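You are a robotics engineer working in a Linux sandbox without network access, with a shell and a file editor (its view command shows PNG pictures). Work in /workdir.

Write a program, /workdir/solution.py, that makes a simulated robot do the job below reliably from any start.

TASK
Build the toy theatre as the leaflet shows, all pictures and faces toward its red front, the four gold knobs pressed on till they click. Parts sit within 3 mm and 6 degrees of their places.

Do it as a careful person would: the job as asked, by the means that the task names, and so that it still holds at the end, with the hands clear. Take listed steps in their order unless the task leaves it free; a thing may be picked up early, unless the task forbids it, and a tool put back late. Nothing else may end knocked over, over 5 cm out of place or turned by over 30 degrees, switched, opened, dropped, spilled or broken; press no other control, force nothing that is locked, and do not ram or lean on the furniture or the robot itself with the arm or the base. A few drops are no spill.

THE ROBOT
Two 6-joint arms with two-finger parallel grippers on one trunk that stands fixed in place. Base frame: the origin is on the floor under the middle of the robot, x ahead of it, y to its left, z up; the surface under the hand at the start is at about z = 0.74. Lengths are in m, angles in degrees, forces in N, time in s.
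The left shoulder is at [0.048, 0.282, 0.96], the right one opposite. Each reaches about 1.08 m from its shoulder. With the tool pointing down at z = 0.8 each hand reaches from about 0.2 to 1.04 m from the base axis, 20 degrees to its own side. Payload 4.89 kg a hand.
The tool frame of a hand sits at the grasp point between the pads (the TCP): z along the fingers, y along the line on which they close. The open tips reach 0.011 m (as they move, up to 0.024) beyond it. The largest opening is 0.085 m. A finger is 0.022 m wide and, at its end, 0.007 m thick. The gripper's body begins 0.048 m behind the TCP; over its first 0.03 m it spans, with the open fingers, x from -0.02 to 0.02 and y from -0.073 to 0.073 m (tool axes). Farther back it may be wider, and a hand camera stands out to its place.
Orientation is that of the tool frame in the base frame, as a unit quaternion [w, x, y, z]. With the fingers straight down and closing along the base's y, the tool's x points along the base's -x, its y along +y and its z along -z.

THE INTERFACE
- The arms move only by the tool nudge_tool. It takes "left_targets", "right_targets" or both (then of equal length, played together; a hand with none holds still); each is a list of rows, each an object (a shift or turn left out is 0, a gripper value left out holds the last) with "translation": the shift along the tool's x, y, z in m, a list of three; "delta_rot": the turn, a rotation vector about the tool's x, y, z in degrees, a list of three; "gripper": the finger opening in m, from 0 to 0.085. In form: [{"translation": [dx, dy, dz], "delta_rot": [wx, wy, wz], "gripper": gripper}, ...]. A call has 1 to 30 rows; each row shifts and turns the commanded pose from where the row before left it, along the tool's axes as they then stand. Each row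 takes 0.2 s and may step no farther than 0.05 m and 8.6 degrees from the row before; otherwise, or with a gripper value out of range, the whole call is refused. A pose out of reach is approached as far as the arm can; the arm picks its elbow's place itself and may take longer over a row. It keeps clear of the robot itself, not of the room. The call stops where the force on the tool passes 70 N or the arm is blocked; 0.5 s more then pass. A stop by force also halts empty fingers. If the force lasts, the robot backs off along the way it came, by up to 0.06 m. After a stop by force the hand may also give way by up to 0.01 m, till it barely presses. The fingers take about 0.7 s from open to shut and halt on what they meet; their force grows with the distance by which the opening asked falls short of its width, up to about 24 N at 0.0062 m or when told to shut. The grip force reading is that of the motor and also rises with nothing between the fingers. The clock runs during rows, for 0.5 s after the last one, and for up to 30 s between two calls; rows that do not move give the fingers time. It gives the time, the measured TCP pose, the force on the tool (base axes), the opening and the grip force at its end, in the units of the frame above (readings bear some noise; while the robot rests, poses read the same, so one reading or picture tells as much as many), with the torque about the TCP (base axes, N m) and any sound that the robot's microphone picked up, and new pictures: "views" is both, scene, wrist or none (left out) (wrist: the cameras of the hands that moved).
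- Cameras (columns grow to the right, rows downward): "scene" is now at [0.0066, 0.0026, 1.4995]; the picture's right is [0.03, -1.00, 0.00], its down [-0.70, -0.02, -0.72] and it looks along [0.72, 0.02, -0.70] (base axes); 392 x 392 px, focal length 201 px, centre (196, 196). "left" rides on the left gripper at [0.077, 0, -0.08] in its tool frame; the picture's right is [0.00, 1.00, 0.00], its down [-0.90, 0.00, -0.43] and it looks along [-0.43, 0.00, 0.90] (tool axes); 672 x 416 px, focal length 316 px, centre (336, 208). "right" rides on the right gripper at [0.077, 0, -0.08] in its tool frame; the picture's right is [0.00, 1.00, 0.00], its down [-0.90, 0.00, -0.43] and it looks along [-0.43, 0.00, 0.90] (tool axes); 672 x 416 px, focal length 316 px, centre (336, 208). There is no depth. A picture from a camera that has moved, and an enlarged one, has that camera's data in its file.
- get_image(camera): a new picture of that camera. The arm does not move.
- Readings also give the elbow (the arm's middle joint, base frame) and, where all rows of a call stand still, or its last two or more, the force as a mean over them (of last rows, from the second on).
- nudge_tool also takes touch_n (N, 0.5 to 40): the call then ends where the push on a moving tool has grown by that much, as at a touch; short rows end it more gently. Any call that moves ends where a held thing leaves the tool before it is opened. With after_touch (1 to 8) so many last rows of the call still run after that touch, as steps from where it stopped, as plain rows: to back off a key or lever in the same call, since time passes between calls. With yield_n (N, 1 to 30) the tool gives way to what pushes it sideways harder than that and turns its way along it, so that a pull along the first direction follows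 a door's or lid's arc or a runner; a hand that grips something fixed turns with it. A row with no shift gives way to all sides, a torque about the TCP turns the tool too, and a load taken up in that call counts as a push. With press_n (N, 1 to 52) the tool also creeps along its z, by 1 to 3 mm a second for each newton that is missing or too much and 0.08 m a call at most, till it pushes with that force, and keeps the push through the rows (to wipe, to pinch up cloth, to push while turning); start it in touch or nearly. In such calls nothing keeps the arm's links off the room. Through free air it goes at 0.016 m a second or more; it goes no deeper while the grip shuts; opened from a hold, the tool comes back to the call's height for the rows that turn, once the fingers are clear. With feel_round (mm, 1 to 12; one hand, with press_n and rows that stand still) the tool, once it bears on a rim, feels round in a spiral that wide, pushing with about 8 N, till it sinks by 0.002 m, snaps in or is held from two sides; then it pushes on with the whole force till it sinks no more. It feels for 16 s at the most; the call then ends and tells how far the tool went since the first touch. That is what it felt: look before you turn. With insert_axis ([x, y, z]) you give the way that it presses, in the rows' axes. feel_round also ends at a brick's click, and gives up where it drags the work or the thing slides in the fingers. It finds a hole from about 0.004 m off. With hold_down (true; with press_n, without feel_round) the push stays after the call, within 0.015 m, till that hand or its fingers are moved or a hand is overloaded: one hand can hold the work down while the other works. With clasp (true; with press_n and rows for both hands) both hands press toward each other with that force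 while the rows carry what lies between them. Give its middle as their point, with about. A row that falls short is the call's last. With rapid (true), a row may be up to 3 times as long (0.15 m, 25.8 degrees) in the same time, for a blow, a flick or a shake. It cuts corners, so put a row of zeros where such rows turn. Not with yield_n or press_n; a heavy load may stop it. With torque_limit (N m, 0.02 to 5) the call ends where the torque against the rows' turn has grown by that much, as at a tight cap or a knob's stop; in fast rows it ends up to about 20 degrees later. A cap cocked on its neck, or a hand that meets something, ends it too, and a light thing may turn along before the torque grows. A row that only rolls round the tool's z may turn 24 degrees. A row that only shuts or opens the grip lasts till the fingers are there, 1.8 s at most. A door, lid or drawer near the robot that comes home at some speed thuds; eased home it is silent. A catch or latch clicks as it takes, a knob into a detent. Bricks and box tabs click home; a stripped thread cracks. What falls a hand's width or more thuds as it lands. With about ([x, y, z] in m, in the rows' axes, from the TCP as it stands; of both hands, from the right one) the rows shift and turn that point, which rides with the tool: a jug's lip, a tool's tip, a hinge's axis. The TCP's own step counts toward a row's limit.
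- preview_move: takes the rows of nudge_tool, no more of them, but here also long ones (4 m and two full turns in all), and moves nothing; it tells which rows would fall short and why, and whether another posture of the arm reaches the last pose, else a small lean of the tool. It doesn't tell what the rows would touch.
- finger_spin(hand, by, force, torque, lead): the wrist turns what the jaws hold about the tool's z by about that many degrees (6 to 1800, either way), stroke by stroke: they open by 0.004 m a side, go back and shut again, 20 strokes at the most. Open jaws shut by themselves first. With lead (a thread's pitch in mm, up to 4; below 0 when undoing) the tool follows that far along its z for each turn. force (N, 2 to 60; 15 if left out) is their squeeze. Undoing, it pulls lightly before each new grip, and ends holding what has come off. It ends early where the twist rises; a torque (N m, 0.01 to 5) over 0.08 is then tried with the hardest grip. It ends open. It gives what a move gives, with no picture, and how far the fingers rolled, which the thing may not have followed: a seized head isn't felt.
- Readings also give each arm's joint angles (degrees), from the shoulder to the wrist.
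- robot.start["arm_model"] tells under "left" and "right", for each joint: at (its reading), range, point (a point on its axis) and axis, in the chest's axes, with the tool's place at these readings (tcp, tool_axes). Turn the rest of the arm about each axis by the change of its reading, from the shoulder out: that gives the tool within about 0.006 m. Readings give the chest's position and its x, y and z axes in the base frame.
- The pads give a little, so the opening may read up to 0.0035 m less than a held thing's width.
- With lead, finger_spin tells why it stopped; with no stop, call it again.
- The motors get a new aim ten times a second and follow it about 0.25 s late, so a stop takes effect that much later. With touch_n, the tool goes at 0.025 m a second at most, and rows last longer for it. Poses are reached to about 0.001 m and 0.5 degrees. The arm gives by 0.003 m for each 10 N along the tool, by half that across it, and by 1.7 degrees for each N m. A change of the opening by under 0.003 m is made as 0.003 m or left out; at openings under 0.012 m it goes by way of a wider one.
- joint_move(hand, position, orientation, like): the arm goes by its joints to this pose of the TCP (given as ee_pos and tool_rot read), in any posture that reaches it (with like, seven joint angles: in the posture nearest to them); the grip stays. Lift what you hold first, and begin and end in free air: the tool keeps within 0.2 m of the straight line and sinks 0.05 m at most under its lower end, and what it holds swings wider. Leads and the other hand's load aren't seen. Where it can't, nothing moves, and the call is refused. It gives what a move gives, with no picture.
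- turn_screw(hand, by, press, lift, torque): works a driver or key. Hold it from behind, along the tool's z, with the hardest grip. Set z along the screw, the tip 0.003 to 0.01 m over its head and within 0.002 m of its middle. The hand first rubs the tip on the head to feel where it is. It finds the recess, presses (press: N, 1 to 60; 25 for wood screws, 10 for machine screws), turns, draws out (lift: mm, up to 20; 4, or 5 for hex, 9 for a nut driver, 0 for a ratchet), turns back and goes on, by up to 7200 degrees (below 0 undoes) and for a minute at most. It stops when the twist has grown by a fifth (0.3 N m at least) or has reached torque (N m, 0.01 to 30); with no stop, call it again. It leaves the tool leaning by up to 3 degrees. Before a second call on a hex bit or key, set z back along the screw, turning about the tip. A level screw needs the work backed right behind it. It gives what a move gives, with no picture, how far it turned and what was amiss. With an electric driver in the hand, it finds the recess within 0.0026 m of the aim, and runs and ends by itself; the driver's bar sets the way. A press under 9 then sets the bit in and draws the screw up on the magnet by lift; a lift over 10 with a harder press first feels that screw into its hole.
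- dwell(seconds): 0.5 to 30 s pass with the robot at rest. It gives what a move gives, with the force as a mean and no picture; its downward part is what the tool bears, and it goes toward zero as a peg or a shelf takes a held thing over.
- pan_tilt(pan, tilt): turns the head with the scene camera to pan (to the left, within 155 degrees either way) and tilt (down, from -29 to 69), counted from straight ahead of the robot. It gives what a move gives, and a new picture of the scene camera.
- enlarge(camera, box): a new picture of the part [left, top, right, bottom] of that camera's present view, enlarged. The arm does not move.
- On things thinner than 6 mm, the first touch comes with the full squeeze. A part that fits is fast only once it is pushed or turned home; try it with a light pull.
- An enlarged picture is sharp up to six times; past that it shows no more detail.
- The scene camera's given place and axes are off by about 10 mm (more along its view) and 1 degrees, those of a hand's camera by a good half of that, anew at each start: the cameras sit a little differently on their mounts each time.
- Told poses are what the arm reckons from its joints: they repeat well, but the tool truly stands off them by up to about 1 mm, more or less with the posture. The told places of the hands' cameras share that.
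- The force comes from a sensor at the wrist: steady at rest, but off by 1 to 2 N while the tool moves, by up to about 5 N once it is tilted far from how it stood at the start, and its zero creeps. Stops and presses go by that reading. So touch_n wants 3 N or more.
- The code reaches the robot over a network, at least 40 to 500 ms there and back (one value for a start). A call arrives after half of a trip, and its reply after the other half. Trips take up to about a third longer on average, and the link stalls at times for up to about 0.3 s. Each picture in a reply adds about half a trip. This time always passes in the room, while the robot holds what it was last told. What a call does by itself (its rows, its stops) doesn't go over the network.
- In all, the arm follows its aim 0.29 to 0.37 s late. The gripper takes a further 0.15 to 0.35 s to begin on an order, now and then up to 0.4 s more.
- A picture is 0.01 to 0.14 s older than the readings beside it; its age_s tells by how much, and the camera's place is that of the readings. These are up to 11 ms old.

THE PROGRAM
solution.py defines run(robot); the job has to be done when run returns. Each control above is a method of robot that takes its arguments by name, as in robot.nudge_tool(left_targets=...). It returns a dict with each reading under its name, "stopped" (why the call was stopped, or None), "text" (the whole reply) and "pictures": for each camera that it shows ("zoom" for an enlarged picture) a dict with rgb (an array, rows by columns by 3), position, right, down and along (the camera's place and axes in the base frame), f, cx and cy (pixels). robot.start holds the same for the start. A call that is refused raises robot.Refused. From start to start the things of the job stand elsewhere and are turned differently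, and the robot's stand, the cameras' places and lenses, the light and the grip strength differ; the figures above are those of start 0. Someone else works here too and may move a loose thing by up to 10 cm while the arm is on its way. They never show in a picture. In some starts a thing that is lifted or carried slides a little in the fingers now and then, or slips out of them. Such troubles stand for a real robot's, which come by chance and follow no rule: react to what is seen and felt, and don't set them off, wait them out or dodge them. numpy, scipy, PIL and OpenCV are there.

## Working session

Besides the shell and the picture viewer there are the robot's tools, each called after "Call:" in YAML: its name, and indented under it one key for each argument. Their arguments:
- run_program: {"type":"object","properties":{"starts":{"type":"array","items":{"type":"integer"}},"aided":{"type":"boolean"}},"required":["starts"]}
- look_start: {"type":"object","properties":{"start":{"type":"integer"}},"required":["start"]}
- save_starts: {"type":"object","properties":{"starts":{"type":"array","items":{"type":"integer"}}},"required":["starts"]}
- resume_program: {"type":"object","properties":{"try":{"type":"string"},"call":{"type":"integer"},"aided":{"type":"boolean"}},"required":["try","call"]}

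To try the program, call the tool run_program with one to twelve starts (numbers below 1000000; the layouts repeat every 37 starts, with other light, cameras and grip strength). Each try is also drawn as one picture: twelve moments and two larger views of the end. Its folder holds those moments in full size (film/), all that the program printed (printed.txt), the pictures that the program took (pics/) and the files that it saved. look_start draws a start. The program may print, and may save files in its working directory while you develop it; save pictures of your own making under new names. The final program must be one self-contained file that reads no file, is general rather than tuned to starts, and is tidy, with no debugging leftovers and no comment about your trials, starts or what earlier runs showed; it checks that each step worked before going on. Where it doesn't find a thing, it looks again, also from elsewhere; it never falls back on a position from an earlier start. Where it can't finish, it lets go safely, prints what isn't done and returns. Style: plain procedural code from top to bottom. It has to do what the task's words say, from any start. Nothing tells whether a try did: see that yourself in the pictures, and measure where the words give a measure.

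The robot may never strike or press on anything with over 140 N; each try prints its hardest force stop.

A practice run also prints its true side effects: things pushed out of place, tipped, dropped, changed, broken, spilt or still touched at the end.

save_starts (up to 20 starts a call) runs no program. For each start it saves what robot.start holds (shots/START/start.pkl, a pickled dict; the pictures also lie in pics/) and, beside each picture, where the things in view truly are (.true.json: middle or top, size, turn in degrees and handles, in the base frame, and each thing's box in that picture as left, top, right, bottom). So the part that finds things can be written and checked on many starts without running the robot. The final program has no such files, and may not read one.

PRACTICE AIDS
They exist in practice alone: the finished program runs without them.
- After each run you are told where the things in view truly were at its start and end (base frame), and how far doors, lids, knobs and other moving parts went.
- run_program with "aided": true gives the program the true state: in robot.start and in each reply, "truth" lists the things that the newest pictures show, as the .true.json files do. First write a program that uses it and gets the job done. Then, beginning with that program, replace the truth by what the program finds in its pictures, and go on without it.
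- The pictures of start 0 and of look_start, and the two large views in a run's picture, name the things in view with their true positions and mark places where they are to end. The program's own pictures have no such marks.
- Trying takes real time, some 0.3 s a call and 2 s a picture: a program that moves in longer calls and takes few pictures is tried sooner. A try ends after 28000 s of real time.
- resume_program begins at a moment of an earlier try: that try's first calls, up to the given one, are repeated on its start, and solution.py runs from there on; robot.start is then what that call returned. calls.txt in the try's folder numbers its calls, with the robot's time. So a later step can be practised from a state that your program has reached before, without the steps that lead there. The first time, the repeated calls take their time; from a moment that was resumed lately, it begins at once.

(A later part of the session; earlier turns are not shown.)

```bash
cd /workdir/src; cat f_skills.py
```

```text
# ---------------------------------------------------------------- measuring at the stage

PADS = shift(z=0.012)
IN_HAND = [(slid, 0.3, slid, 0.3, turned, 0.3) for slid, turned in ((0.6, 0.5), (3, 2.5), (9, 9))]
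IN_SEAT = (0.8, 0.8, 3, 1.5, 1.5, 1)
SWAY = {"post": (0.3, 0.3, 0.2, 0.35, 0.35, 0), **{name: (0.7, 0.7, 0.2, 0.2, 0.1, 0.3) for name in ("gable", "back bar")}}
ASIDE = ((0, 0), (0, 0), (1.3, 0), (-1.3, 0), (0, 1.3), (0, -1.3), (2, 1), (-2, -1), (-1, 2), (1, -2))


def camera_doubts(views):
    """The first view is that of the working hand; the others are tied to it through the stage."""
    return [unknown((0.3, 0.3, 0.4, 0.05, 0.05, 0.05) if view is views[0] else (0.8, 0.8, 0.8, 0.15, 0.15, 0.15),
                    views=[view]) for view in views]


def supports(label):
    return [sitter(post) for post in SEATS[label]["on"]]


def measure(name, label, views, spreads, pivot=np.eye(4)):
    """Fits the stage, the part and what it goes on to the pictures; returns the part's likeness.

    The part is looked for within each of the spreads; a wider one has to fit clearly better to be believed.
    """
    frame = [n for n in things if things[n].get("seat") and kind_of(n) in SWAY and n != name and supports(label)]
    for part in frame:
        things[part]["pose"] = pose_of("stage") @ SEATS[things[part]["seat"]]["pose"]
    fits = [seek("stage", views, pose_of("stage"), (k, k, 0, 0, 0, k / 3), others=frame) for k in (0.8, 2.5)]
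    pose, score = fits[int(fits[1][1] > fits[0][1] + 0.04)]
    if score < 0.45:
        raise RuntimeError("the stage is not where it was")
    relocate("stage", pose)
    unknowns, found = [unknown((1.5, 1.5, 0, 0, 0, 0.5), riders("stage")), *camera_doubts(views)], []
    for view in views:
        change = seek("stage", [view], pose, (0.7, 0.7, 0, 0, 0, 0.1), others=frame)[0] @ inverse(pose)
        found += [matches(view, n, change @ pose_of(n), 4) for n in ("stage", *frame)]
    for slack in (6, 2):
        solve(found, unknowns, slack)
    for post in supports(label):
        things[post]["pose"] = seek(post, views, pose_of(post), np.multiply(SWAY["post"], 0.7))[0]
    unknowns += [unknown(SWAY[kind_of(n)], [n]) for n in frame]
    fits = [seek(name, views, pose_of(name), spread, pivot) for spread in spreads]
    sizes = np.array([sum(template(view, name, pose, 60)["size"] for view in views) + 1 for pose, _ in fits])
    best = np.argmax([score for _, score in fits] * np.minimum(sizes / sizes[0] + 0.1, 1) - 0.05 * np.arange(len(fits)))
    things[name]["pose"] = fits[best][0]
    adjust(views, [name, "stage", *frame], [unknown(spreads[min(best, 1)], [name], pivot=pivot), *unknowns], (4, 3))
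    return seen(name, views)


def watched(name):
    """The point that the second camera aims at and the size of its picture."""
    form = shape_of(name)
    return carry(pose_of(name), form["middle"] * 0.5), max(0.13, 1.7 * form["radius"])


def doubt(name, label, views):
    """How far off (mm) the part's foot may be once it is measured in these views; its size in the first tells little."""
    sheets = [template(view, n, pose_of(n), 90) for view in views for n in (name, "stage", *supports(label))]
    own = sheets[0]["view"] = dict(views[0])
    found = [{**s, "pixels": project(s["view"], carry(pose_of(s["name"]), s["points"]))} for s in sheets if len(s["points"])]
    errors = solve(found, [unknown((3, 3, 3, 2, 2, 2), [name]), unknown((0.3, 0.3, 3, 0, 0, 0), views=[own]),
                           *camera_doubts(views)], 2, rounds=1)[0]
    half = shape_of(name)["corners"][:, 0].max() * 17.5 * (kind_of(name) not in ROUND)
    return length(errors * [1, 1, 0.5, 0.3, 0.3 + 0.5 * half, half])


def lookout(hand, name, label, stay=True):
    """Brings the idle hand to where its camera shows best how the part stands to its seat."""
    idle, (target, size) = other(hand), watched(name)
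    here, around, own = hands[idle]["tool"], obstacles(idle), framing(hand, hands[hand]["tool"], target, 1.0)
    work = [shift(z=-height_over(name, label)) @ hands[hand]["tool"]] * bool(hands[hand]["load"])
    for tool in work:
        around["arm"] = np.concatenate([around["arm"], arm_balls(hand, tool)])
    options = []
    for tool in [here, *[view_from(target, *way) for way in itertools.product((0.3, 0.4), range(0, 360, 20), (30, 50, 65))]]:
        if ((stay or length((tool - here)[:3, 3]) > 0.1) and reaches(idle, tool, 0.01) and abs(posture(idle, tool)[1]) < 200 and lowest(tool, 0) > TRAVEL_FLOOR
                and clearance(idle, tool, hands[idle]["opening"], around) > 0.025):
            view = framing(idle, tool, target, size)
            own["grippers"] = view["grippers"]
            options.append((doubt(name, label, [own, view]) * (0.8 if tool is here else 1), tool))
    for _, tool in sorted(options, key=lambda option: option[0])[:12]:
        if (tool is hands[idle]["tool"] or go(idle, tool, 30)) and (not work or joints_allow(hand, work)):
            return fingers(idle, 0)
    park(idle)


def both_views(hand, name):
    return [photo(hand), photo(other(hand), *watched(name))]


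def misfit(name, label):
    """How a part stands to its seat: sideways and upward (mm, at its worst end), tilt and turn (degrees)."""
    off = inverse(seat_pose(label)) @ pose_of(name)
    round_one, half = kind_of(name) in ROUND, shape_of(name)["corners"][:, 0].max()
    ends = carry(off, np.outer((-1, 1), (0 if round_one else half, 0, 0)))
    spin = abs(wrap(heading(off)))
    return (1000 * length(off[:2, 3]), 1000 * ends[:, 2].max(), tilt(off),
            0 if round_one else min(spin, 180 - spin) if name in EITHER_WAY else spin)


def sits_right(name, label):
    return np.less(misfit(name, label), (2.8, 3.5, 5.5, 5)).all()


# ---------------------------------------------------------------- taking and placing

def refit(name, views, least, loose=3):
    """Takes over a thing's exact place if the pictures show it that well near where it was; tells whether they do."""
    pose, stands = pose_of(name), tilt(pose_of(name)) < 10
    if in_rack(name) and kind_of(name) == "post":
        spread = (1.5, 1.5, 0.3, *[0.3 if len(views) == 1 else 2.5] * 2, 0)
    elif in_rack(name):
        pose, spread = upright(pose), (1.5, 1.5, 0.3, 2.5, 0.3, 0.5)
    elif things[name].get("on"):
        spread = IN_SEAT
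    else:
        spread = (loose, loose, 0, 0, 0, 0 if kind_of(name) in ROUND and stands else loose / 2)
    level = inverse(pose) @ (upright(pose) if stands else shift(*middle_of(name)))
    pose, score = seek(name, views, pose, spread, level)
    if score > least:
        relocate(name, pose)
        adjust(views, [name], [unknown(np.array(spread) / 2, riders(name), pivot=level)], (4, 3))
    return score > least


def look_at(hand, name, loose=3):
    """Checks from close by that a thing is still there."""
    if not refit(name, [photo(hand)], 0.4 if things[name].get("fallen") else 0.5, loose):
        raise RuntimeError(f"the {name} is not where it was")


def gripping(hand, width, slack=3):
    return max(width - 0.8 - slack, 1.2) < 1000 * hands[hand]["opening"] < width + slack


def take_hold(plan):
    """Comes down on a thing and shuts the fingers on it."""
    if "hand" not in plan:
        raise RuntimeError("no hand has room and reach for the move")
    hand, name, width, wide = (plan[key] for key in ("hand", "name", "width", "wide"))
    tool = pick_pose(name, width) @ plan["reach"]
    link.update(part=name, tried=[*link["tried"], (hand, tool)])
    fingers(hand, wide)
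    if ease(hand, tool, wide, 0.05, obstacles(hand, [name])) < 0.9:
        park(other(hand))
    travel(hand, above(tool, rise_over(name, tool)))
    look_at(hand, name)
    come_down(hand, above(pick_pose(name, width) @ plan["reach"], 0.004 * plan.get("shallow", 0)))
    if plan.get("shallow"):
        growth = (fingertip(width / 1000) - fingertip(wide)) * -tool[2, 2]
        slide(hand, way_up(tool) * -(0.007 + growth), 0.001, touch_n=4)
        slide(hand, way_up(tool) * (0.0012 + growth))
    fingers(hand, 0)
    if not gripping(hand, width) and not (things[name].get("fallen") and gripping(hand, width, 14)):
        raise RuntimeError(f"the fingers missed the {name}")
    relocate(name, pick_pose(name, width))
    hands[hand]["plan"] = {**plan, "start": pose_of(name)}


def centre_load(hand):
    """The pads centre what they hold: it can only slide and turn in their plane."""
    state = hands[hand]
    slip = inverse(PADS) @ state["hold"] @ inverse(state["plan"]["hold"]) @ PADS
    slip = shift(slip[0, 3], 0, slip[2, 3]) @ turn(y=rotation_of(slip)[1])
    state["hold"] = state["rest"] = PADS @ slip @ inverse(PADS) @ state["plan"]["hold"]
    things[state["load"]]["pose"] = state["tool"] @ state["hold"]


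def pick_up(plan):
    take_hold(plan)
    hand, name, plan = plan["hand"], plan["name"], hands[plan["hand"]]["plan"]
    hands[hand].update(load=name, hold=inverse(hands[hand]["tool"]) @ pose_of(name))
    things[name] = {"pose": pose_of(name)}
    centre_load(hand)
    stopped = slide(hand, (0, 0, 0.02), 0.003) or slide(hand, (0, 0, 0.015), 0.008)
    if not plan["firm"]:
        plan["width"] = max(1000 * hands[hand]["opening"] + 1, 4)
    if stopped or not gripping(hand, plan["width"]):
        raise RuntimeError(stopped or f"the {name} slipped out")


def let_go(hand):
    """Opens the fingers and draws them up; a thin thing first comes to rest between them, so that it cannot tip."""
    state = hands[hand]
    state["load"] = None
    if state["plan"]["width"] == 4:
        send(hand, [{"gripper": 0.007}, *[{}] * 5])
    fingers(hand, openings(state["plan"]["width"])[1])
    rise(hand, max(0.045, top_of(state["plan"]["name"]) + 0.015 - lowest(state["tool"], 0)))


def measure_held(hand, label):
    state, name = hands[hand], hands[hand]["load"]
    if not gripping(hand, state["plan"]["width"]):
        raise RuntimeError(f"the {name} slipped out")
    spreads = np.multiply(IN_HAND, (1, 1, 1, 1, 0.2 if kind_of(name) == "knob" else 0.5 if name in PEGS else 1, 1))
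    things[name]["pose"] = state["tool"] @ state["rest"]
    if measure(name, label, both_views(hand, name), spreads, inverse(state["rest"]) @ PADS) < 0.4:
        raise RuntimeError(f"the {name} is not seen in the hand")
    hold = state["hold"] = inverse(state["tool"]) @ pose_of(name)
    if length(carry(hold, shape_of(name)["corners"]) - carry(state["rest"], shape_of(name)["corners"])).max() > 0.002:
        centre_load(hand)
        state["hold"] = hold


def line_up(hand, label, height, aside):
    """Holds the part that high over its seat; returns how far it had to be moved sideways."""
    goal, name, hold = seat_pose(label), hands[hand]["load"], hands[hand]["hold"]
    off = inverse(goal) @ pose_of(name)
    spin = heading(off) if kind_of(name) in ROUND else 180 * (abs(heading(off)) > 90)
    goal = goal @ mm(*aside) @ shift(z=height) @ turn(z=spin)
    if not reaches(hand, goal @ inverse(hold), 0.001):
        raise RuntimeError(f"the {name} is out of reach as it is held")
    moved = length((goal - pose_of(name))[:2, 3])
    settle(hand, goal @ inverse(hold), hold[:3, 3])
    return moved


def height_over(name, label):
    return pose_of(name)[2, 3] - seat_pose(label)[2, 3]


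def push_down(hand, force, **options):
    send(hand, [{}] * 8, press_n=force, insert_axis=(-hands[hand]["tool"][2, :3]).tolist(), **options)


def insert(hand, label):
    """Carries the held part over its seat, lines it up by both cameras and lowers it in."""
    name, depth, planned = hands[hand]["load"], SEATS[label]["depth"], hands[hand]["plan"]["hold"]
    around, opening = obstacles(hand, (), True), openings(hands[hand]["plan"]["width"])[1]
    sight = (seat_pose(label)[:3, 3] - shoulder(other(hand))) * [1, 1, 0]
    tool = max((pose @ inverse(planned) for pose in alike(kind_of(name), seat_pose(label))),
               key=lambda tool: ease(hand, tool, opening, 0.05, around) - 0.0003 * abs(posture(hand, tool)[1])
               + 0.3 * (kind_of(name) == "knob") * (abs(tool[:3, 0] @ sight) + 0.1 * tool[:3, 0] @ sight) / length(sight))
    travel(hand, shift(z=depth + 0.028) @ tool @ planned @ inverse(hands[hand]["hold"]))
    lookout(hand, name, label)
    measure_held(hand, label)
    link["heard"] = ""
    for aside in ASIDE:
        for _ in range(3):
            line_up(hand, label, depth + 0.003, aside)
            measure_held(hand, label)
            if line_up(hand, label, depth + 0.003, aside) < 0.0016:
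                break
        slide(hand, (0, 0, -height_over(name, label)), 0.001, touch_n=7)
        if height_over(name, label) > depth - 0.003 and kind_of(name) != "post" and not supports(label):
            push_down(hand, 8, feel_round=3)
        felt = height_over(name, label)
        measure_held(hand, label)
        if max(felt, misfit(name, label)[1] / 1000) < depth - 0.004:
            return
        rise(hand, depth + 0.005 - height_over(name, label))
    raise RuntimeError(f"the {name} did not go in")


def check_seated(hand, name, label):
    """Looks whether the part, now let go, sits in its place."""
    expected = inverse(pose_of("stage")) @ shift(z=-height_over(name, label)) @ pose_of(name)
    spread = np.multiply(IN_SEAT, (1, 1, 1, 0.3, 0.3, 0) if kind_of(name) == "knob" else 1)
    for attempt in range(3):
        things[name].update(on="stage", pose=pose_of("stage") @ expected)
        if attempt:
            lookout(hand, name, label, stay=False)
        score = measure(name, label, both_views(hand, name), [spread * (0.6, 0.6, 0.2, 0.6, 0.6, 0.6), spread * 2])
        if score > 0.5 and sits_right(name, label):
            break
    else:
        raise RuntimeError(f"the {name} does not sit right")
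    if supports(label):
        things[name]["pose"] = shift(z=-height_over(name, label)) @ upright(pose_of(name))
    things[name].update(seat=label, done=name not in PEGS and (kind_of(name) != "knob" or clicked()))


def clicked():
    return "snap" in link["heard"] or "click" in link["heard"]


def press_knob(name):
    """Pushes on the knob's top with the shut fingers, harder and harder, until it clicks."""
    top, around = shift(*carry(pose_of(name), np.array([0, 0, 0.02]))), {h: obstacles(h, [name], True) for h in hands}
    options = [(hand, top @ turn(z=spin) @ turn(y=lean) @ DOWN @ shift(z=-fingertip(0)))
               for hand in hands for spin in ALL_ROUND for lean in LEANS[:7]]
    hand, tool = max(options, key=lambda o: ease(*o, 0, 0.03, around[o[0]]) - (tilt(o[1] @ DOWN) / 35) ** 2
                     - 0.001 * length(rotation_of(inverse(hands[o[0]]["tool"]) @ o[1])) - length((hands[o[0]]["tool"] - o[1])[:3, 3]))
    fingers(hand, 0)
    travel(hand, shift(z=0.02) @ tool)
    come_down(hand, shift(z=0.008) @ tool)
    link["heard"] = ""
    slide(hand, (0, 0, -0.015), 0.001, touch_n=5)
    if abs(hands[hand]["tool"][2, 3] - tool[2, 3]) > 0.0055:
        raise RuntimeError(f"the {name} was not felt on its post")
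    for force in (15, 25, 35, 45, 52, 52):
        if not clicked():
            push_down(hand, force)
    rise(hand, 0.03)
    if not clicked():
        raise RuntimeError(f"the {name} did not click")


# ---------------------------------------------------------------- turning the dolls

def facing(name, view):
    """The doll's heading by its three white buttons, or None if the picture does not show them."""
    foot = pose_of(name)[:3, 3]
    angles = math.atan2(*(view["camera"][:3, 3] - foot)[1::-1]) + np.radians(np.arange(-75, 75.1, 0.5))
    heights = np.arange(1, 31, 0.25)
    radii = np.interp(heights, (14, 29), (12.3, 9.6))[:, None]
    skin = np.stack([radii * np.cos(angles), radii * np.sin(angles), heights[:, None] + 0 * angles], -1) / 1000
    colours = cv2.remap(view["image"] * hands[view["hand"]]["white"], project(view, foot + skin).astype(np.float32),
                        None, cv2.INTER_LINEAR)
    white = colours.min(2) / (colours.max(2) + 20)
    out = np.hypot(*np.meshgrid(np.radians(np.arange(-17, 17.1, 0.5)) * 11.6, np.arange(-3.5, 3.6, 0.25)))
    disc, ring = out < 2.1, (out > 2.3) & (out < 3.5)
    fit = cv2.filter2D(white, -1, disc / disc.sum() - ring / ring.sum())
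    fits = np.stack([fit[np.abs(heights - z) <= 2, 30:-30] for z in (9, 16, 23)])
    row, column = np.unravel_index(fits.sum(0).argmax(), fits.shape[1:])
    if fits[:, row, column].min() < 0.08 or fits[:, row, column].mean() < 0.16:
        return None
    return math.degrees(angles[30 + column]) + 90


def turn_to_front(name):
    """Finds a doll's buttons from above and turns it on its peg, by the head, until it faces the front."""
    def at_head(angle, up=0.0):
        place = carry(pose_of(name), np.array([0, 0, 0.033 + fingertip(0.02) + up]))
        return shift(*place) @ turn(z=heading(pose_of("stage")) + angle + 90) @ DOWN

    def look(angle):
        angle = min((a for a in range(-180, 180, 5) if reaches(hand, at_head(a, 0.045), 0.003)),
                    key=lambda a: abs(wrap(a - angle)))
        travel(hand, at_head(angle, 0.045))
        view = photo(hand, middle_of(name), 0.075)
        things[name]["pose"], score = seek(name, [view], pose_of(name), (1, 1, 0.2, 0.3, 0.3, 0))
        adjust([view], [name], [unknown((1, 1, 0.2, 0.5, 0.5, 0), [name])], (8, 5))
        if score < 0.35:
            raise RuntimeError(f"the {name} is not on its peg")
        return facing(name, view)

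    def stroke_is_free(first, last):
        ends = [coordinates(hand, at_head(angle)) for angle in (first, last)]
        return abs(ends[0][5] - ends[1][5]) < abs(first - last) + 5 and all(
            reaches(hand, tool, 0.003) and clearance(hand, tool, 0.032, around) > 0.003
            for tool in [at_head(first), *between(*ends, 1, 12)])

    hand = max(hands, key=lambda h: min(max(posture(h, at_head(a, 0.045))[0] for a in (0, 90)), 0.02) - 0.01 * parked(h))
    if max(posture(hand, at_head(a, 0.045))[0] for a in (0, 90)) < 0.004:
        raise RuntimeError(f"the {name} is out of reach")
    park(other(hand))
    fingers(hand, 0.032)
    around = obstacles(hand, [name])
    for _ in range(6):
        found = next((f for f in map(look, (0, 90, 180, -90, 45, 135, -135, -45)) if f is not None), None)
        if found is None:
            raise RuntimeError(f"the {name}'s buttons were not found")
        off = wrap(found - heading(pose_of("stage")))
        if abs(off) < 2:
            return
        strokes = [(last + off * share, last) for share in (1, 0.5, 0.25) for last in sorted(range(-180, 180, 15), key=abs)]
        first, last = next((stroke for stroke in strokes if stroke_is_free(*stroke)), (None, None))
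        if first is None:
            raise RuntimeError(f"no room to turn the {name}")
        travel(hand, at_head(first, 0.045))
        come_down(hand, at_head(first))
        fingers(hand, 0)
        glide(hand, hands[hand]["tool"] @ turn(z=first - last))
        fingers(hand, 0.032)
        rise(hand, 0.045)
    raise RuntimeError(f"the {name} does not face the front")
```

```bash
cd /workdir/src; cat g_room.py h_search.py
```

```text
# ---------------------------------------------------------------- bringing things within reach

RACK_PULL = 0.041
HANDLES = {"left rack": ("hill",), "right rack": ("post 2", "post 3")}


def cloud_of(name, pose=None):
    return carry(pose_of(name) if pose is None else pose, shape_of(name)["cloud"])


def nearest(points, places):
    """How far each place is from the nearest of the points, seen from above and counted up to 0.1 m."""
    return np.minimum(cKDTree(points[:, :2]).query(places[..., :2], distance_upper_bound=0.1)[0], 0.1)


def swept(name, way):
    return np.concatenate([cloud_of(name) + k * way for k in np.linspace(0, 1, 5)])


def on_the_table(name):
    return name in PARTS and not things[name].get("on")


def free_spots(name, reserved, rest=np.eye(4), count=3):
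    """Poses on the table, resting so, with room for the thing and for a hand to take it again, the best first."""
    rest = max((turn(z=a) @ rest for a in range(0, 180, 15)), key=lambda r: -round(np.ptp(cloud_of(name, r)[:, 1]), 3))
    low, high = cloud_of(name, rest).min(0), cloud_of(name, rest).max(0)
    rest, (half, wide, _) = shift(*-(low + high)[:2] / 2, -low[2]) @ rest, (high - low) / 2
    points = np.concatenate([reserved, *[cloud_of(n) for n in things if n != name]])
    places = PLAN[::5, ::5][on_table(PLAN[::5, ::5], 0.025)]
    reach = np.sort([length(places - shoulder(hand)[:2]) for hand in hands], 0)
    worth = np.minimum(nearest(points, places) / 0.04, nearest(points[points[:, 2] > TABLE + 0.07], places) / 0.085)
    worth = np.minimum(worth, 1) - 0.3 * length(places - pose_of(name)[:2, 3]) + 0.2 * (reach[1] < 0.88)
    worth -= 10 * np.maximum(reach[0] - 0.86, 0)
    turns = [turn(z=angle) for angle in range(0, 360, 360 if kind_of(name) in ROUND and tilt(rest) < 1 else 10)]
    foot = places[:, None, None] + np.linspace(-half, half, 13)[:, None, None] * np.array(turns)[:, :2, 0]
    room = (nearest(points, foot) * on_table(foot, wide + 0.007)).min(1) - wide
    top_away = (turns @ rest)[:, 0, 2]
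    worth = np.where(room > 0.011, worth[:, None] + 8 * np.minimum(room, 0.03) - 0.15 * top_away, -9)
    spots = []
    while len(spots) < count and worth.max() > 0.3:
        place, angle = np.unravel_index(worth.argmax(), worth.shape)
        spots.append(shift(*places[place], TABLE) @ turns[angle] @ rest)
        worth[length(places - places[place]) < 0.05] = -9
    return spots


def turned(name, pose):
    """The standing poses that take up the same room as this one."""
    return [pose @ turn(z=spin) for spin in (ALL_ROUND if kind_of(name) in ROUND else BY_FACES)]


def put_down(hand, goal):
    """Sets down what the hand holds, and looks how it came to rest."""
    name, tool = hands[hand]["load"], goal @ inverse(hands[hand]["hold"])
    travel(hand, shift(z=0.035) @ tool)
    if not touch_down(hand, pose_of(name)[2, 3] - goal[2, 3] + 0.007):
        raise RuntimeError(f"the {name} was not felt on the table")
    relocate(name, shift(z=goal[2, 3] - pose_of(name)[2, 3]) @ pose_of(name))
    let_go(hand)
    if kind_of(name) in STANDS and tilt(goal) < 1 and tilt(hands[hand]["plan"]["start"]) < 1:
        relocate(name, upright(pose_of(name)))
        look_at(hand, name)
    else:
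        lose(name)
        look_for(name, [])


def set_aside(name, spots):
    """Takes a standing thing to the first of the spots that a hand can serve; tells whether there was one."""
    return any(move(plan_carry(name, turned(name, place))) for place in spots)


def drag(base, handle, way):
    """Slides the stage by its middle peg, or a rack by a part that stands in it."""
    plan = plan_carry(handle, [shift(*way) @ pick_pose(handle, GRIPS[kind_of(handle)][0]["width"])], riders(base))
    take_hold(plan)
    hand, before = plan["hand"], hands[plan["hand"]]["tool"]
    stopped = slide(hand, way, 0.003, touch_n=14)
    relocate(base, shift(*(hands[hand]["tool"] - before)[:2, 3]) @ pose_of(base))
    let_go(hand)
    look_at(hand, base, 5)
    if stopped:
        raise RuntimeError(f"the {base} does not slide")


def best_reach(kind, poses, sides, most, rise_by=0.05):
    """The most reach to spare that one grasp with so much lean leaves at a part's seat and, with less margin, its source."""
    return max(min(spare_reach(hand, pose @ inverse(poses[0]) @ tool, rise_by) + 0.007 * k for k, pose in enumerate(poses))
               for grasp in grasps(kind, lambda width: poses[0], most) if grasp["cost"] < 0.5
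               for tool in grasp["tools"][::3 if kind in ROUND else 1] for hand in sides)


def reach_at_stage(way, most):
    """The least reach to spare at the seats, with the stage shifted that way and the tool leaning so far at most."""
    spares = []
    for kind, pose in ((s["kind"], shift(*way) @ pose_of("stage") @ s["pose"]) for s in SEATS.values()):
        if kind in PEGS:
            spares.append(best_reach(kind, [pose], hands, 0, 0.09))
        elif kind in ("post", "knob", "gable", "back bar"):
            spares.append(best_reach(kind, [pose], ["right"] if kind == "post" else hands, most))
        else:
            sources = [pick_pose(name, 4) for name in things if kind_of(name) == kind]
            spares += [best_reach(kind, [pose, source], hands, most) for source in sources]
    return min(spares)


def way_is_free(base, way):
    fixed = np.concatenate([cloud_of(n) for n in things if n != base and not things[n].get("on") and not on_the_table(n)])
    foot = carry(pose_of(base), shape_of(base)["corners"]) + way
    low = fixed[fixed[:, 2] < TABLE + 0.03]
    return (on_table(foot[:, :2], 0.006).all()
            and nearest(low, swept(base, way)).min() > min(0.008, nearest(low, cloud_of(base)).min()) - 0.001)


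def rack_comfort(rack, way):
    """How well the rack's parts, and dolls far behind it, can be taken with the rack shifted that way."""
    pose = pose_of(rack)
    relocate(rack, shift(*way) @ pose)
    reach = min(best_reach(kind_of(name), [pick_pose(name, GRIPS[kind_of(name)][0]["width"])], hands, 12)
                for name in riders(rack)[1:])
    dolls = [plan_carry(name, [pose_of(name)])["worth"] for name in PEGS if name in things
             and 0.95 < length(pose_of(name)[:2, 3] - shoulder(rack.split()[0])[:2]) and length((pose_of(name) - pose)[:2, 3]) < 0.3
             and pose_of(name)[0, 3] > pose[0, 3]]
    relocate(rack, pose)
    return min(reach / 0.012, 1) + 0.1 * min(reach / 0.04, 1) + sum(min(worth, 0.2) for worth in dolls)


def plan_drags():
    """Which of the racks and the stage have to come nearer, by which handle and how far; they are shifted in thought."""
    drags = []
    for rack in [rack for rack in IN_RACK if not things[rack].get("dragged")]:
        lines = {handle: (pose_of(handle) - pose_of(rack))[:3, 3] * [1, 1, 0] for handle in HANDLES[rack]}
        options = [(rack, handle, carry(turn(z=angle), line / length(line) * RACK_PULL))
                   for handle, line in lines.items() for angle in (0, 12, -12, 24, -24)]
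        options = [(rack, None, np.zeros(3)), *[option for option in options if way_is_free(rack, option[2])]]
        best = max(options, key=lambda option: rack_comfort(rack, option[2]) + 0.2 * (option[1] is None))
        if best[1]:
            drags.append((*best, swept(rack, best[2])))
            relocate(rack, shift(*best[2]) @ pose_of(rack))
    for _ in range(2):
        if reach_at_stage(np.zeros(3), 24) < 0.012:
            ways = [np.array([-x, y, 0]) for x in np.arange(0, 0.2, 0.015) for y in np.arange(-0.08, 0.081, 0.02)]
            way = min((way for way in ways if way_is_free("stage", way)), default=np.zeros(3),
                      key=lambda way: 0.1 * length(way) - min(reach_at_stage(way, 12), 0.015))
            if length(way) > 0.005:
                drags.append(("stage", "stage", way, swept("stage", way)))
                relocate("stage", shift(*way) @ pose_of("stage"))
    return drags


def theatre_site():
    return np.concatenate([cloud_of("stage") + [0, 0, up] for up in (0, 0.15)])


def make_room():
    """Pulls what is too far away nearer, after clearing away the loose parts that would be in the way."""
    if holder():
        put_back(holder())
    for name in [name for name in things if things[name].get("fallen")]:
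        stand_up(name)
    kept = {name: dict(state) for name, state in things.items()}
    drags = plan_drags()
    lanes = np.concatenate([theatre_site(), *[lane for *_, lane in drags]])
    loose = [name for name in things if on_the_table(name) and not things[name].get("fallen")]
    in_the_way = [name for name in loose if drags and nearest(lanes, cloud_of(name)).min() < 0.008]
    for label, place in SEATS.items():
        name = next((n for n in things if kind_of(n) == place["kind"] and not things[n].get("seat")), None)
        if name in loose and name not in [*PEGS, *in_the_way] and plan_carry(name, [pose_of(name)])["worth"] < 0.2:
            in_the_way.append(name)
        if name:
            things[name].update(pose=pose_of("stage") @ place["pose"], on="stage", seat=label)
    things.update(kept)
    for name in sorted(in_the_way, key=lambda n: -shape_of(n)["radius"]):
        if not set_aside(name, free_spots(name, lanes)) and nearest(lanes, cloud_of(name)).min() < 0.002:
            raise RuntimeError(f"no place to set the {name} aside")
    for base, handle, way, _ in drags:
        things[base]["dragged"] = True
        drag(base, handle, way)
# ---------------------------------------------------------------- finding a part that fell, however it lies

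VOXEL = 0.004
BEARINGS = np.array([(turn(z=a) @ turn(y=-up))[:3, 0] for up, angles in
                     ((0, np.arange(8) * 22.5), (45, np.arange(8) * 45), (90, [0])) for a in angles])
BASES = ("stage", *IN_RACK)
LEVELS = TABLE + np.array([0, RACK_TOP, STAGE_TOP]) / 1000


def novelty(view, colours):
    """Per pixel, at half size: unforeseen edges by their bearing in space, colour that speaks for or against
    the part, how much each of the two counts, and the distance of what is known to be there."""
    pixels = np.stack(np.meshgrid(*[np.arange(0.0, n, 2) for n in view["image"].shape[1::-1]]), -1)
    eye, rays, size = view["camera"][:3, 3], rays_through(view, pixels.reshape(-1, 2)), pixels.shape[:2]
    depth, colour, normal, owner = cast(eye, rays, bodies_but(view, None))
    plain = np.isin(owner, [k for k, name in enumerate(things) if name in BASES]) & (colour == WOOD)
    plain = (plain | (owner < 0) & on_table(eye[:2] + rays[:, :2] * depth[:, None])).reshape(size)
    faces = (owner * 10 + colour + normal @ [1.1, 1.7, 2.3]).reshape(size).astype(np.float32)
    plain &= cv2.morphologyEx(faces, cv2.MORPH_GRADIENT, np.ones((3, 3))) < 0.01
    plain = cv2.erode(plain.astype(np.uint8), np.ones((2, 2)))
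    labels, edges = develop(view)["labels"][::2, ::2], cv2.dilate(view["edges"].astype(np.float32), np.ones((3, 3)))
    across = np.cross(rays[:, None], BEARINGS @ link["table"][:3, :3].T) @ view["camera"][:3, :3]
    direction = (np.arctan2(across[..., 1], across[..., 0]) * DIRECTIONS / np.pi).round().astype(int) % DIRECTIONS
    edges = np.take_along_axis(edges[::2, ::2], direction.reshape(*size, -1), 2)
    speaks = np.where(np.isin(labels, colours), plain * (labels != colour.reshape(size)), -1.0)
    known = np.where(owner < len(things), depth, 0).reshape(size)
    return np.dstack([edges * plain[..., None], speaks * (labels != DARK), plain, labels != DARK]).astype(np.float32), known


def evidence(name, views):
    """For each cell of the space over the table: how well all pictures agree on edges and on the part's colours."""
    colours = [c for piece in shape_of(name)["solids"] for c in piece["colours"] if c != DARK]
    cells = np.mgrid[-1.24:0.04:VOXEL, -0.04:0.74:VOXEL, -0.006:0.17:VOXEL]
    size, cells = cells.shape[1:], carry(link["table"], cells.reshape(3, -1).T).astype(np.float32)
    sums = np.zeros((len(cells), len(BEARINGS) + 3), np.float16)
    for view in views:
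        layers, known = novelty(view, colours)
        pixels = project(view, cells)
        shown = np.flatnonzero(in_frame(view, pixels))
        shown = shown[length(cells[shown] - view["camera"][:3, 3]) < lookup(known, pixels[shown] / 2)]
        sums[shown] += lookup(layers, pixels[shown] / 2)
    field = np.stack([sums[:, k].astype(np.float32) / (sums[:, -2 + (k == len(BEARINGS))] + 1.0)
                      for k in range(len(BEARINGS) + 1)]).reshape(-1, *size)
    field[-1][sums[:, -1].reshape(size) == 0] = -1
    return (field * 100).astype(np.int8), link["table"] @ shift(-1.24, -0.04, -0.006)


def wire_of(form):
    """Points along a shape's outer edges, with their directions and the normals of the faces beside them."""
    pieces = [piece for piece in form["solids"] if np.ptp(piece["corners"], axis=0).min() > 0.001]
    rows = []
    for piece in pieces:
        for a, b, f, g in piece["edges"]:
            start, way = piece["corners"][a], piece["corners"][b] - piece["corners"][a]
            for share in np.arange(chance.uniform(0, 0.002), length(way), 0.002) / length(way):
                if all((p["planes"] @ [*start + share * way, 1]).max() > 0.0002 for p in pieces if p is not piece):
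                    rows.append([start + share * way, way / length(way), *piece["planes"][[f, g], :3]])
    return chance.permutation(np.array(rows))


def hunches(name, views, count):
    """Poses in all orientations at which the part fits the evidence best."""
    form, (field, frame) = shape_of(name), evidence(name, views)
    core = form["solids"][0]["middle"]
    wire, body = wire_of(form), chance.permutation(form["cloud"])[:20] * 0.9 - core * 0.9
    wide = np.stack([ndimage.maximum_filter(layer, 3) for layer in field])
    stir = ndimage.gaussian_filter(np.maximum(field[:-1].max(0) - 30, 0).astype(np.float32), form["radius"] / VOXEL / 3)
    promise = np.where(field[-1] > -35, field[-1] / 100 + stir / stir.max(), -9).ravel()
    places = np.argsort(-promise * chance.uniform(0.6, 1, len(promise)))[:5000]
    turns = [(turn(z=a) @ rest)[:3, :3] for a in range(0, 360, 6) for rest in (np.eye(4), turn(x=90))]
    found = []
    for rotation in [*turns, *Rotation.random(600 if kind_of(name) in ROUND else 2500, random_state=chance).as_matrix()]:
        rim = wire[np.not_equal(*(wire[:, 2:] @ rotation[2] > 0.1).T)][:40]
        points = np.concatenate([rim[:, 0] - core, body]) @ rotation.T / VOXEL
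        layer = np.append(np.abs(rim[:, 1] @ rotation.T @ BEARINGS.T).argmax(1), [len(BEARINGS)] * len(body))
        steps = np.column_stack([layer, points.round()]).astype(int) @ wide.strides
        sums = wide.take(steps[:, None] + places, mode="clip").sum(0, dtype=np.int32)
        size = np.linalg.det(np.cov(points[:, :2].T) + 0.15 * np.cov(points[:, 2]) * np.eye(2)) ** 0.25
        found.append(((sums.max() / len(layer) - 30) * size, size, rotation, points, layer, places[sums.argmax()]))
    poses = []
    for _, size, rotation, points, layer, place in sorted(found, key=lambda f: -f[0])[:300]:
        best = shift(*np.unravel_index(place, field.shape[1:]))
        for spread in (1, 0.6, 0.35, 0.2):
            twists = chance.normal(size=(150, 6)) * np.repeat([1200, 9], 3) * spread * (np.arange(150) > 0)[:, None]
            tries = best @ twisted(twists)
            cells = (points @ tries[:, :3, :3].transpose(0, 2, 1) + tries[:, None, :3, 3]).round().astype(int)
            scores = field.take(layer * field.strides[0] + cells @ field.strides[1:], mode="clip").mean(1)
            best = tries[scores.argmax()]
        best[:3] = np.column_stack([best[:3, :3] @ rotation, best[:3, 3] * VOXEL])
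        poses.append(((scores.max() - 20) * size, frame @ best @ shift(*-core)))
    chosen = []
    for _, pose in sorted(poses, key=lambda p: -p[0]):
        if len(chosen) < count and all(apart(name, pose, kept) > 0.006 for kept in chosen):
            chosen.append(pose)
    return chosen


def apart(name, pose, rival):
    """How far, on average, the part's surface at one pose is from that at another."""
    return cKDTree(cloud_of(name, rival)).query(cloud_of(name, pose)[::7])[0].mean()


def flips(name):
    """Turns about the part's middle that leave its outline much the same."""
    core = shift(*shape_of(name)["solids"][0]["middle"])
    turns = [turn(x=x) @ turn(z=z) for x in (0, 180) for z in ((0,) if kind_of(name) in ROUND else (0, 180))]
    return [core @ rotation @ inverse(core) for rotation in turns]


def sockets(name):
    """The places that are free for a part, in its rack or in the theatre: what it is on there, its seat, its pose."""
    kind = kind_of(name)
    places = [(rack, None, pose_of(rack) @ mm(*slot, 6)) for rack in IN_RACK if rack in things
              for part, slot in IN_RACK[rack].items() if kind_of(part) == kind]
    places += [("stage", label, seat_pose(label)) for label, place in SEATS.items()
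               if place["kind"] == kind and all(supports(label))]
    return [place for place in places
            if all(n == name or length((pose_of(n) - place[2])[:3, 3]) > 0.005 for n in things)]


def socket_at(name, pose, most_up):
    return next((place for place in sockets(name) if tilt(pose) < 9 and length((pose - place[2])[:2, 3]) < 0.004
                 and -0.003 < (pose - place[2])[2, 3] < most_up), None)


def standing_out(name, views, pose):
    """How much better the pictures fit the part at this pose than a little beside it; about 1.2 if it is there."""
    sheets = [template(view, name, pose, 150) for view in views]
    beside = [shift(*0.007 * way / length(way)) @ pose for way in chance.normal(size=(40, 3))]
    scores = likeness(sheets, np.array([pose, *beside]))
    shown = sum(sheet["size"] for sheet in sheets) / (8000 * shape_of(name)["radius"])
    sunk = 0 if socket_at(name, pose, 0.02) else max(overlap(name, pose), TABLE - cloud_of(name, pose)[:, 2].min())
    taken = any(apart(name, pose, pose_of(n)) < 0.004 for n in things if n != name and kind_of(n) == kind_of(name))
    return (2 * scores[0] - scores[1:].mean()) * min(1, shown) ** 0.5 - 30 * max(0, sunk - 0.002) - taken


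def freedoms(name):
    """Shifts by 1 mm, and the turns about a part's middle that move its ends as far."""
    arms = shape_of(name)["corners"] - shape_of(name)["middle"]
    turns = [0.06 / length(np.cross(arms, axis)).max() for axis in np.eye(3)]
    return np.array([1, 1, 1, *turns[:2], turns[2] * (kind_of(name) not in ROUND)])


def fit_freely(name, views, pose, sizes=(3, 1.2)):
    """The likeliest pose near this one, in all six freedoms, and its worth."""
    views = best_views(name, views, pose, 6)
    for size in sizes:
        pose = seek(name, views, pose, freedoms(name) * size, shift(*shape_of(name)["middle"]))[0]
    return pose, standing_out(name, views, pose)


def search(name, views, guesses):
    """Where the pictures show the part, and how well."""
    fits = [fit_freely(name, views, pose) for pose in [*guesses, *hunches(name, views, 12)]]
    fits += [fit_freely(name, views, pose, (1, 0.5)) for *_, pose in sockets(name)]
    if name in SEARCHES:
        fits += [fit_freely(name, views, pose, (1.2,)) for pose, _ in spot(name, views, **SEARCHES[name])[:2]]
    for count, turns in ((4, flips(name)), (3, [np.eye(4)] * 2)):
        fits = sorted(fits, key=lambda fit: -fit[1])[:count]
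        fits += [fit_freely(name, views, pose @ flip) for pose, _ in fits for flip in turns]
    return max(fits, key=lambda fit: fit[1])


def close_views(points, weights, size):
    """Three pictures for each hand, from close by and from different sides, of as many of the points as can be seen."""
    views = []
    for hand in hands:
        around, options = obstacles(hand), []
        for aim in chance.choice(points, 150, p=weights / weights.sum()):
            tool = drawn_in(hand, view_from(aim, 0.34, chance.uniform(-180, 180), chance.uniform(0, 45)))
            if reaches(hand, tool) and abs(posture(hand, tool)[1]) < 200 and clearance(hand, tool, 0.04, around) > 0.025:
                options.append((tool, aim, shows(framing(hand, tool, aim, size), points)))
        for _ in range(3):
            options.sort(key=lambda option: -(weights @ option[2]) * min(
                [0.25, *[length((view["camera"] - option[0] @ hands[hand]["mount"])[:3, 3]) for view in views]]))
            aim = next((aim for tool, aim, _ in options[:8] if go(hand, tool)), None)
            if aim is not None:
                views.append(photo(hand, aim, size))
                weights = weights * (1 - 0.6 * shows(views[-1], points))
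        park(hand)
    return views


def hiding_places(name, views):
    """Places over the table, weighted by how near a part like this was lost and by how little the pictures show them."""
    lasts = [state["pose"][:2, 3] for n, state in lost.items() if kind_of(n) == kind_of(name)] or [middle_of("stage")[:2]]
    places = PLAN[on_table(PLAN)]
    near = sum(np.exp(-length(places - last) / 0.08) for last in lasts)
    points = np.column_stack([chance.choice(places, 500, p=near / near.sum()), TABLE + chance.choice((0.01, 0.033), 500)])
    above_all = cast(np.array([0.7, 0, 9.0]), (points - (0.7, 0, 9)) / length(points - (0.7, 0, 9))[:, None],
                     [(shape_of(n), pose_of(n)) for n in (*BASES, "leaflet") if n in things])[0]
    points = points[above_all > length(points - (0.7, 0, 9))]
    return points, np.prod([1 - 0.6 * shows(view, points) for view in views] + [np.ones(len(points))], 0)


def at_rest(name, views, pose):
    """The pose, squared up and set on what is just under it, if the pictures bear that out."""
    middle, views = carry(pose, shape_of(name)["middle"]), best_views(name, views, pose, 6)
    axes = UP[None] if kind_of(name) in ROUND else np.eye(3)
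    axis = pose[:3, :3] @ axes[np.abs(axes @ pose[2, :3]).argmax()]
    square = shift(*middle) @ turn(*np.degrees(np.cross(axis * np.sign(axis[2]), UP))) @ shift(*-middle) @ pose
    for option in (square, pose):
        drops = cloud_of(name, option)[:, 2].min() - LEVELS
        option = shift(z=-drops[np.abs(drops).argmin()]) @ option
        if length(cloud_of(name, option) - cloud_of(name, pose)).max() < 0.006:
            option = seek(name, views, option, (1, 1, 0, 0, 0, 0.5), inverse(option) @ shift(*middle))[0]
            if standing_out(name, views, option) > standing_out(name, views, pose) - 0.13:
                return option
    return pose


def enter(name, views, pose):
    """Enters a part that was found: in its rack, in its seat, standing, or fallen."""
    things[name] = {"pose": pose}
    adjust(views, [name], [unknown(freedoms(name) * 1.5, [name], pivot=shift(*shape_of(name)["middle"])),
                           *[unknown((0.5, 0.5, 0.5, 0.1, 0.1, 0.1), views=[view]) for view in views]], (4, 3))
    if name in EITHER_WAY and pose[2, 2] < 0:
        things[name]["pose"] = pose_of(name) @ flips(name)[2]
    base, label, _ = socket_at(name, pose_of(name), 0.003) or (None, None, None)
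    if label:
        measure(name, label, best_views(name, views, pose, 3), [IN_SEAT])
    if base and (not label or sits_right(name, label)):
        stayed = name in lost and lost[name]["seat"] == label and lost[name].get("done")
        return things[name].update(on=base, seat=label, done=stayed or name not in PEGS and kind_of(name) != "knob")
    pose = at_rest(name, views, pose_of(name))
    fallen = kind_of(name) not in STANDS or tilt(pose) > 1
    if fallen and kind_of(name) in ROUND:
        pose = pose @ turn(z=math.degrees(math.atan2(pose[2, 1], pose[2, 0])))
    things[name] = {"pose": pose, "fallen": fallen}


def lose(name):
    lost[name] = things.pop(name)
    lost[name].setdefault("seat", None)


def look_for(name, views):
    """Looks for a part in the pictures, then from close by where it seems to be or may be hidden, and enters it."""
    aims, poses = [], [lost[name]["pose"]] if name in lost else []
    for least in (1.0, 1.0, 1.0, 0.9, 0.8, 0.8, 0.75):
        pose, worth = search(name, views[-24:], poses) if views else (poses[0], 1.0)
        poses, middle = [pose], carry(pose, shape_of(name)["middle"])
        checked = any(length(aim - middle) < 0.04 for aim in aims)
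        if checked and worth > least:
            return enter(name, best_views(name, views, pose, 6), pose)
        if not checked and worth > least - 0.2:
            aims.append(middle)
            points = (chance.choice(cloud_of(name, pose), 80) + middle) / 2 + 0.002 * UP
            views = views + close_views(points, np.ones(80), 0.16 + 2 * shape_of(name)["radius"])
        else:
            views = views + close_views(*hiding_places(name, views), 1.0)
    return None
```

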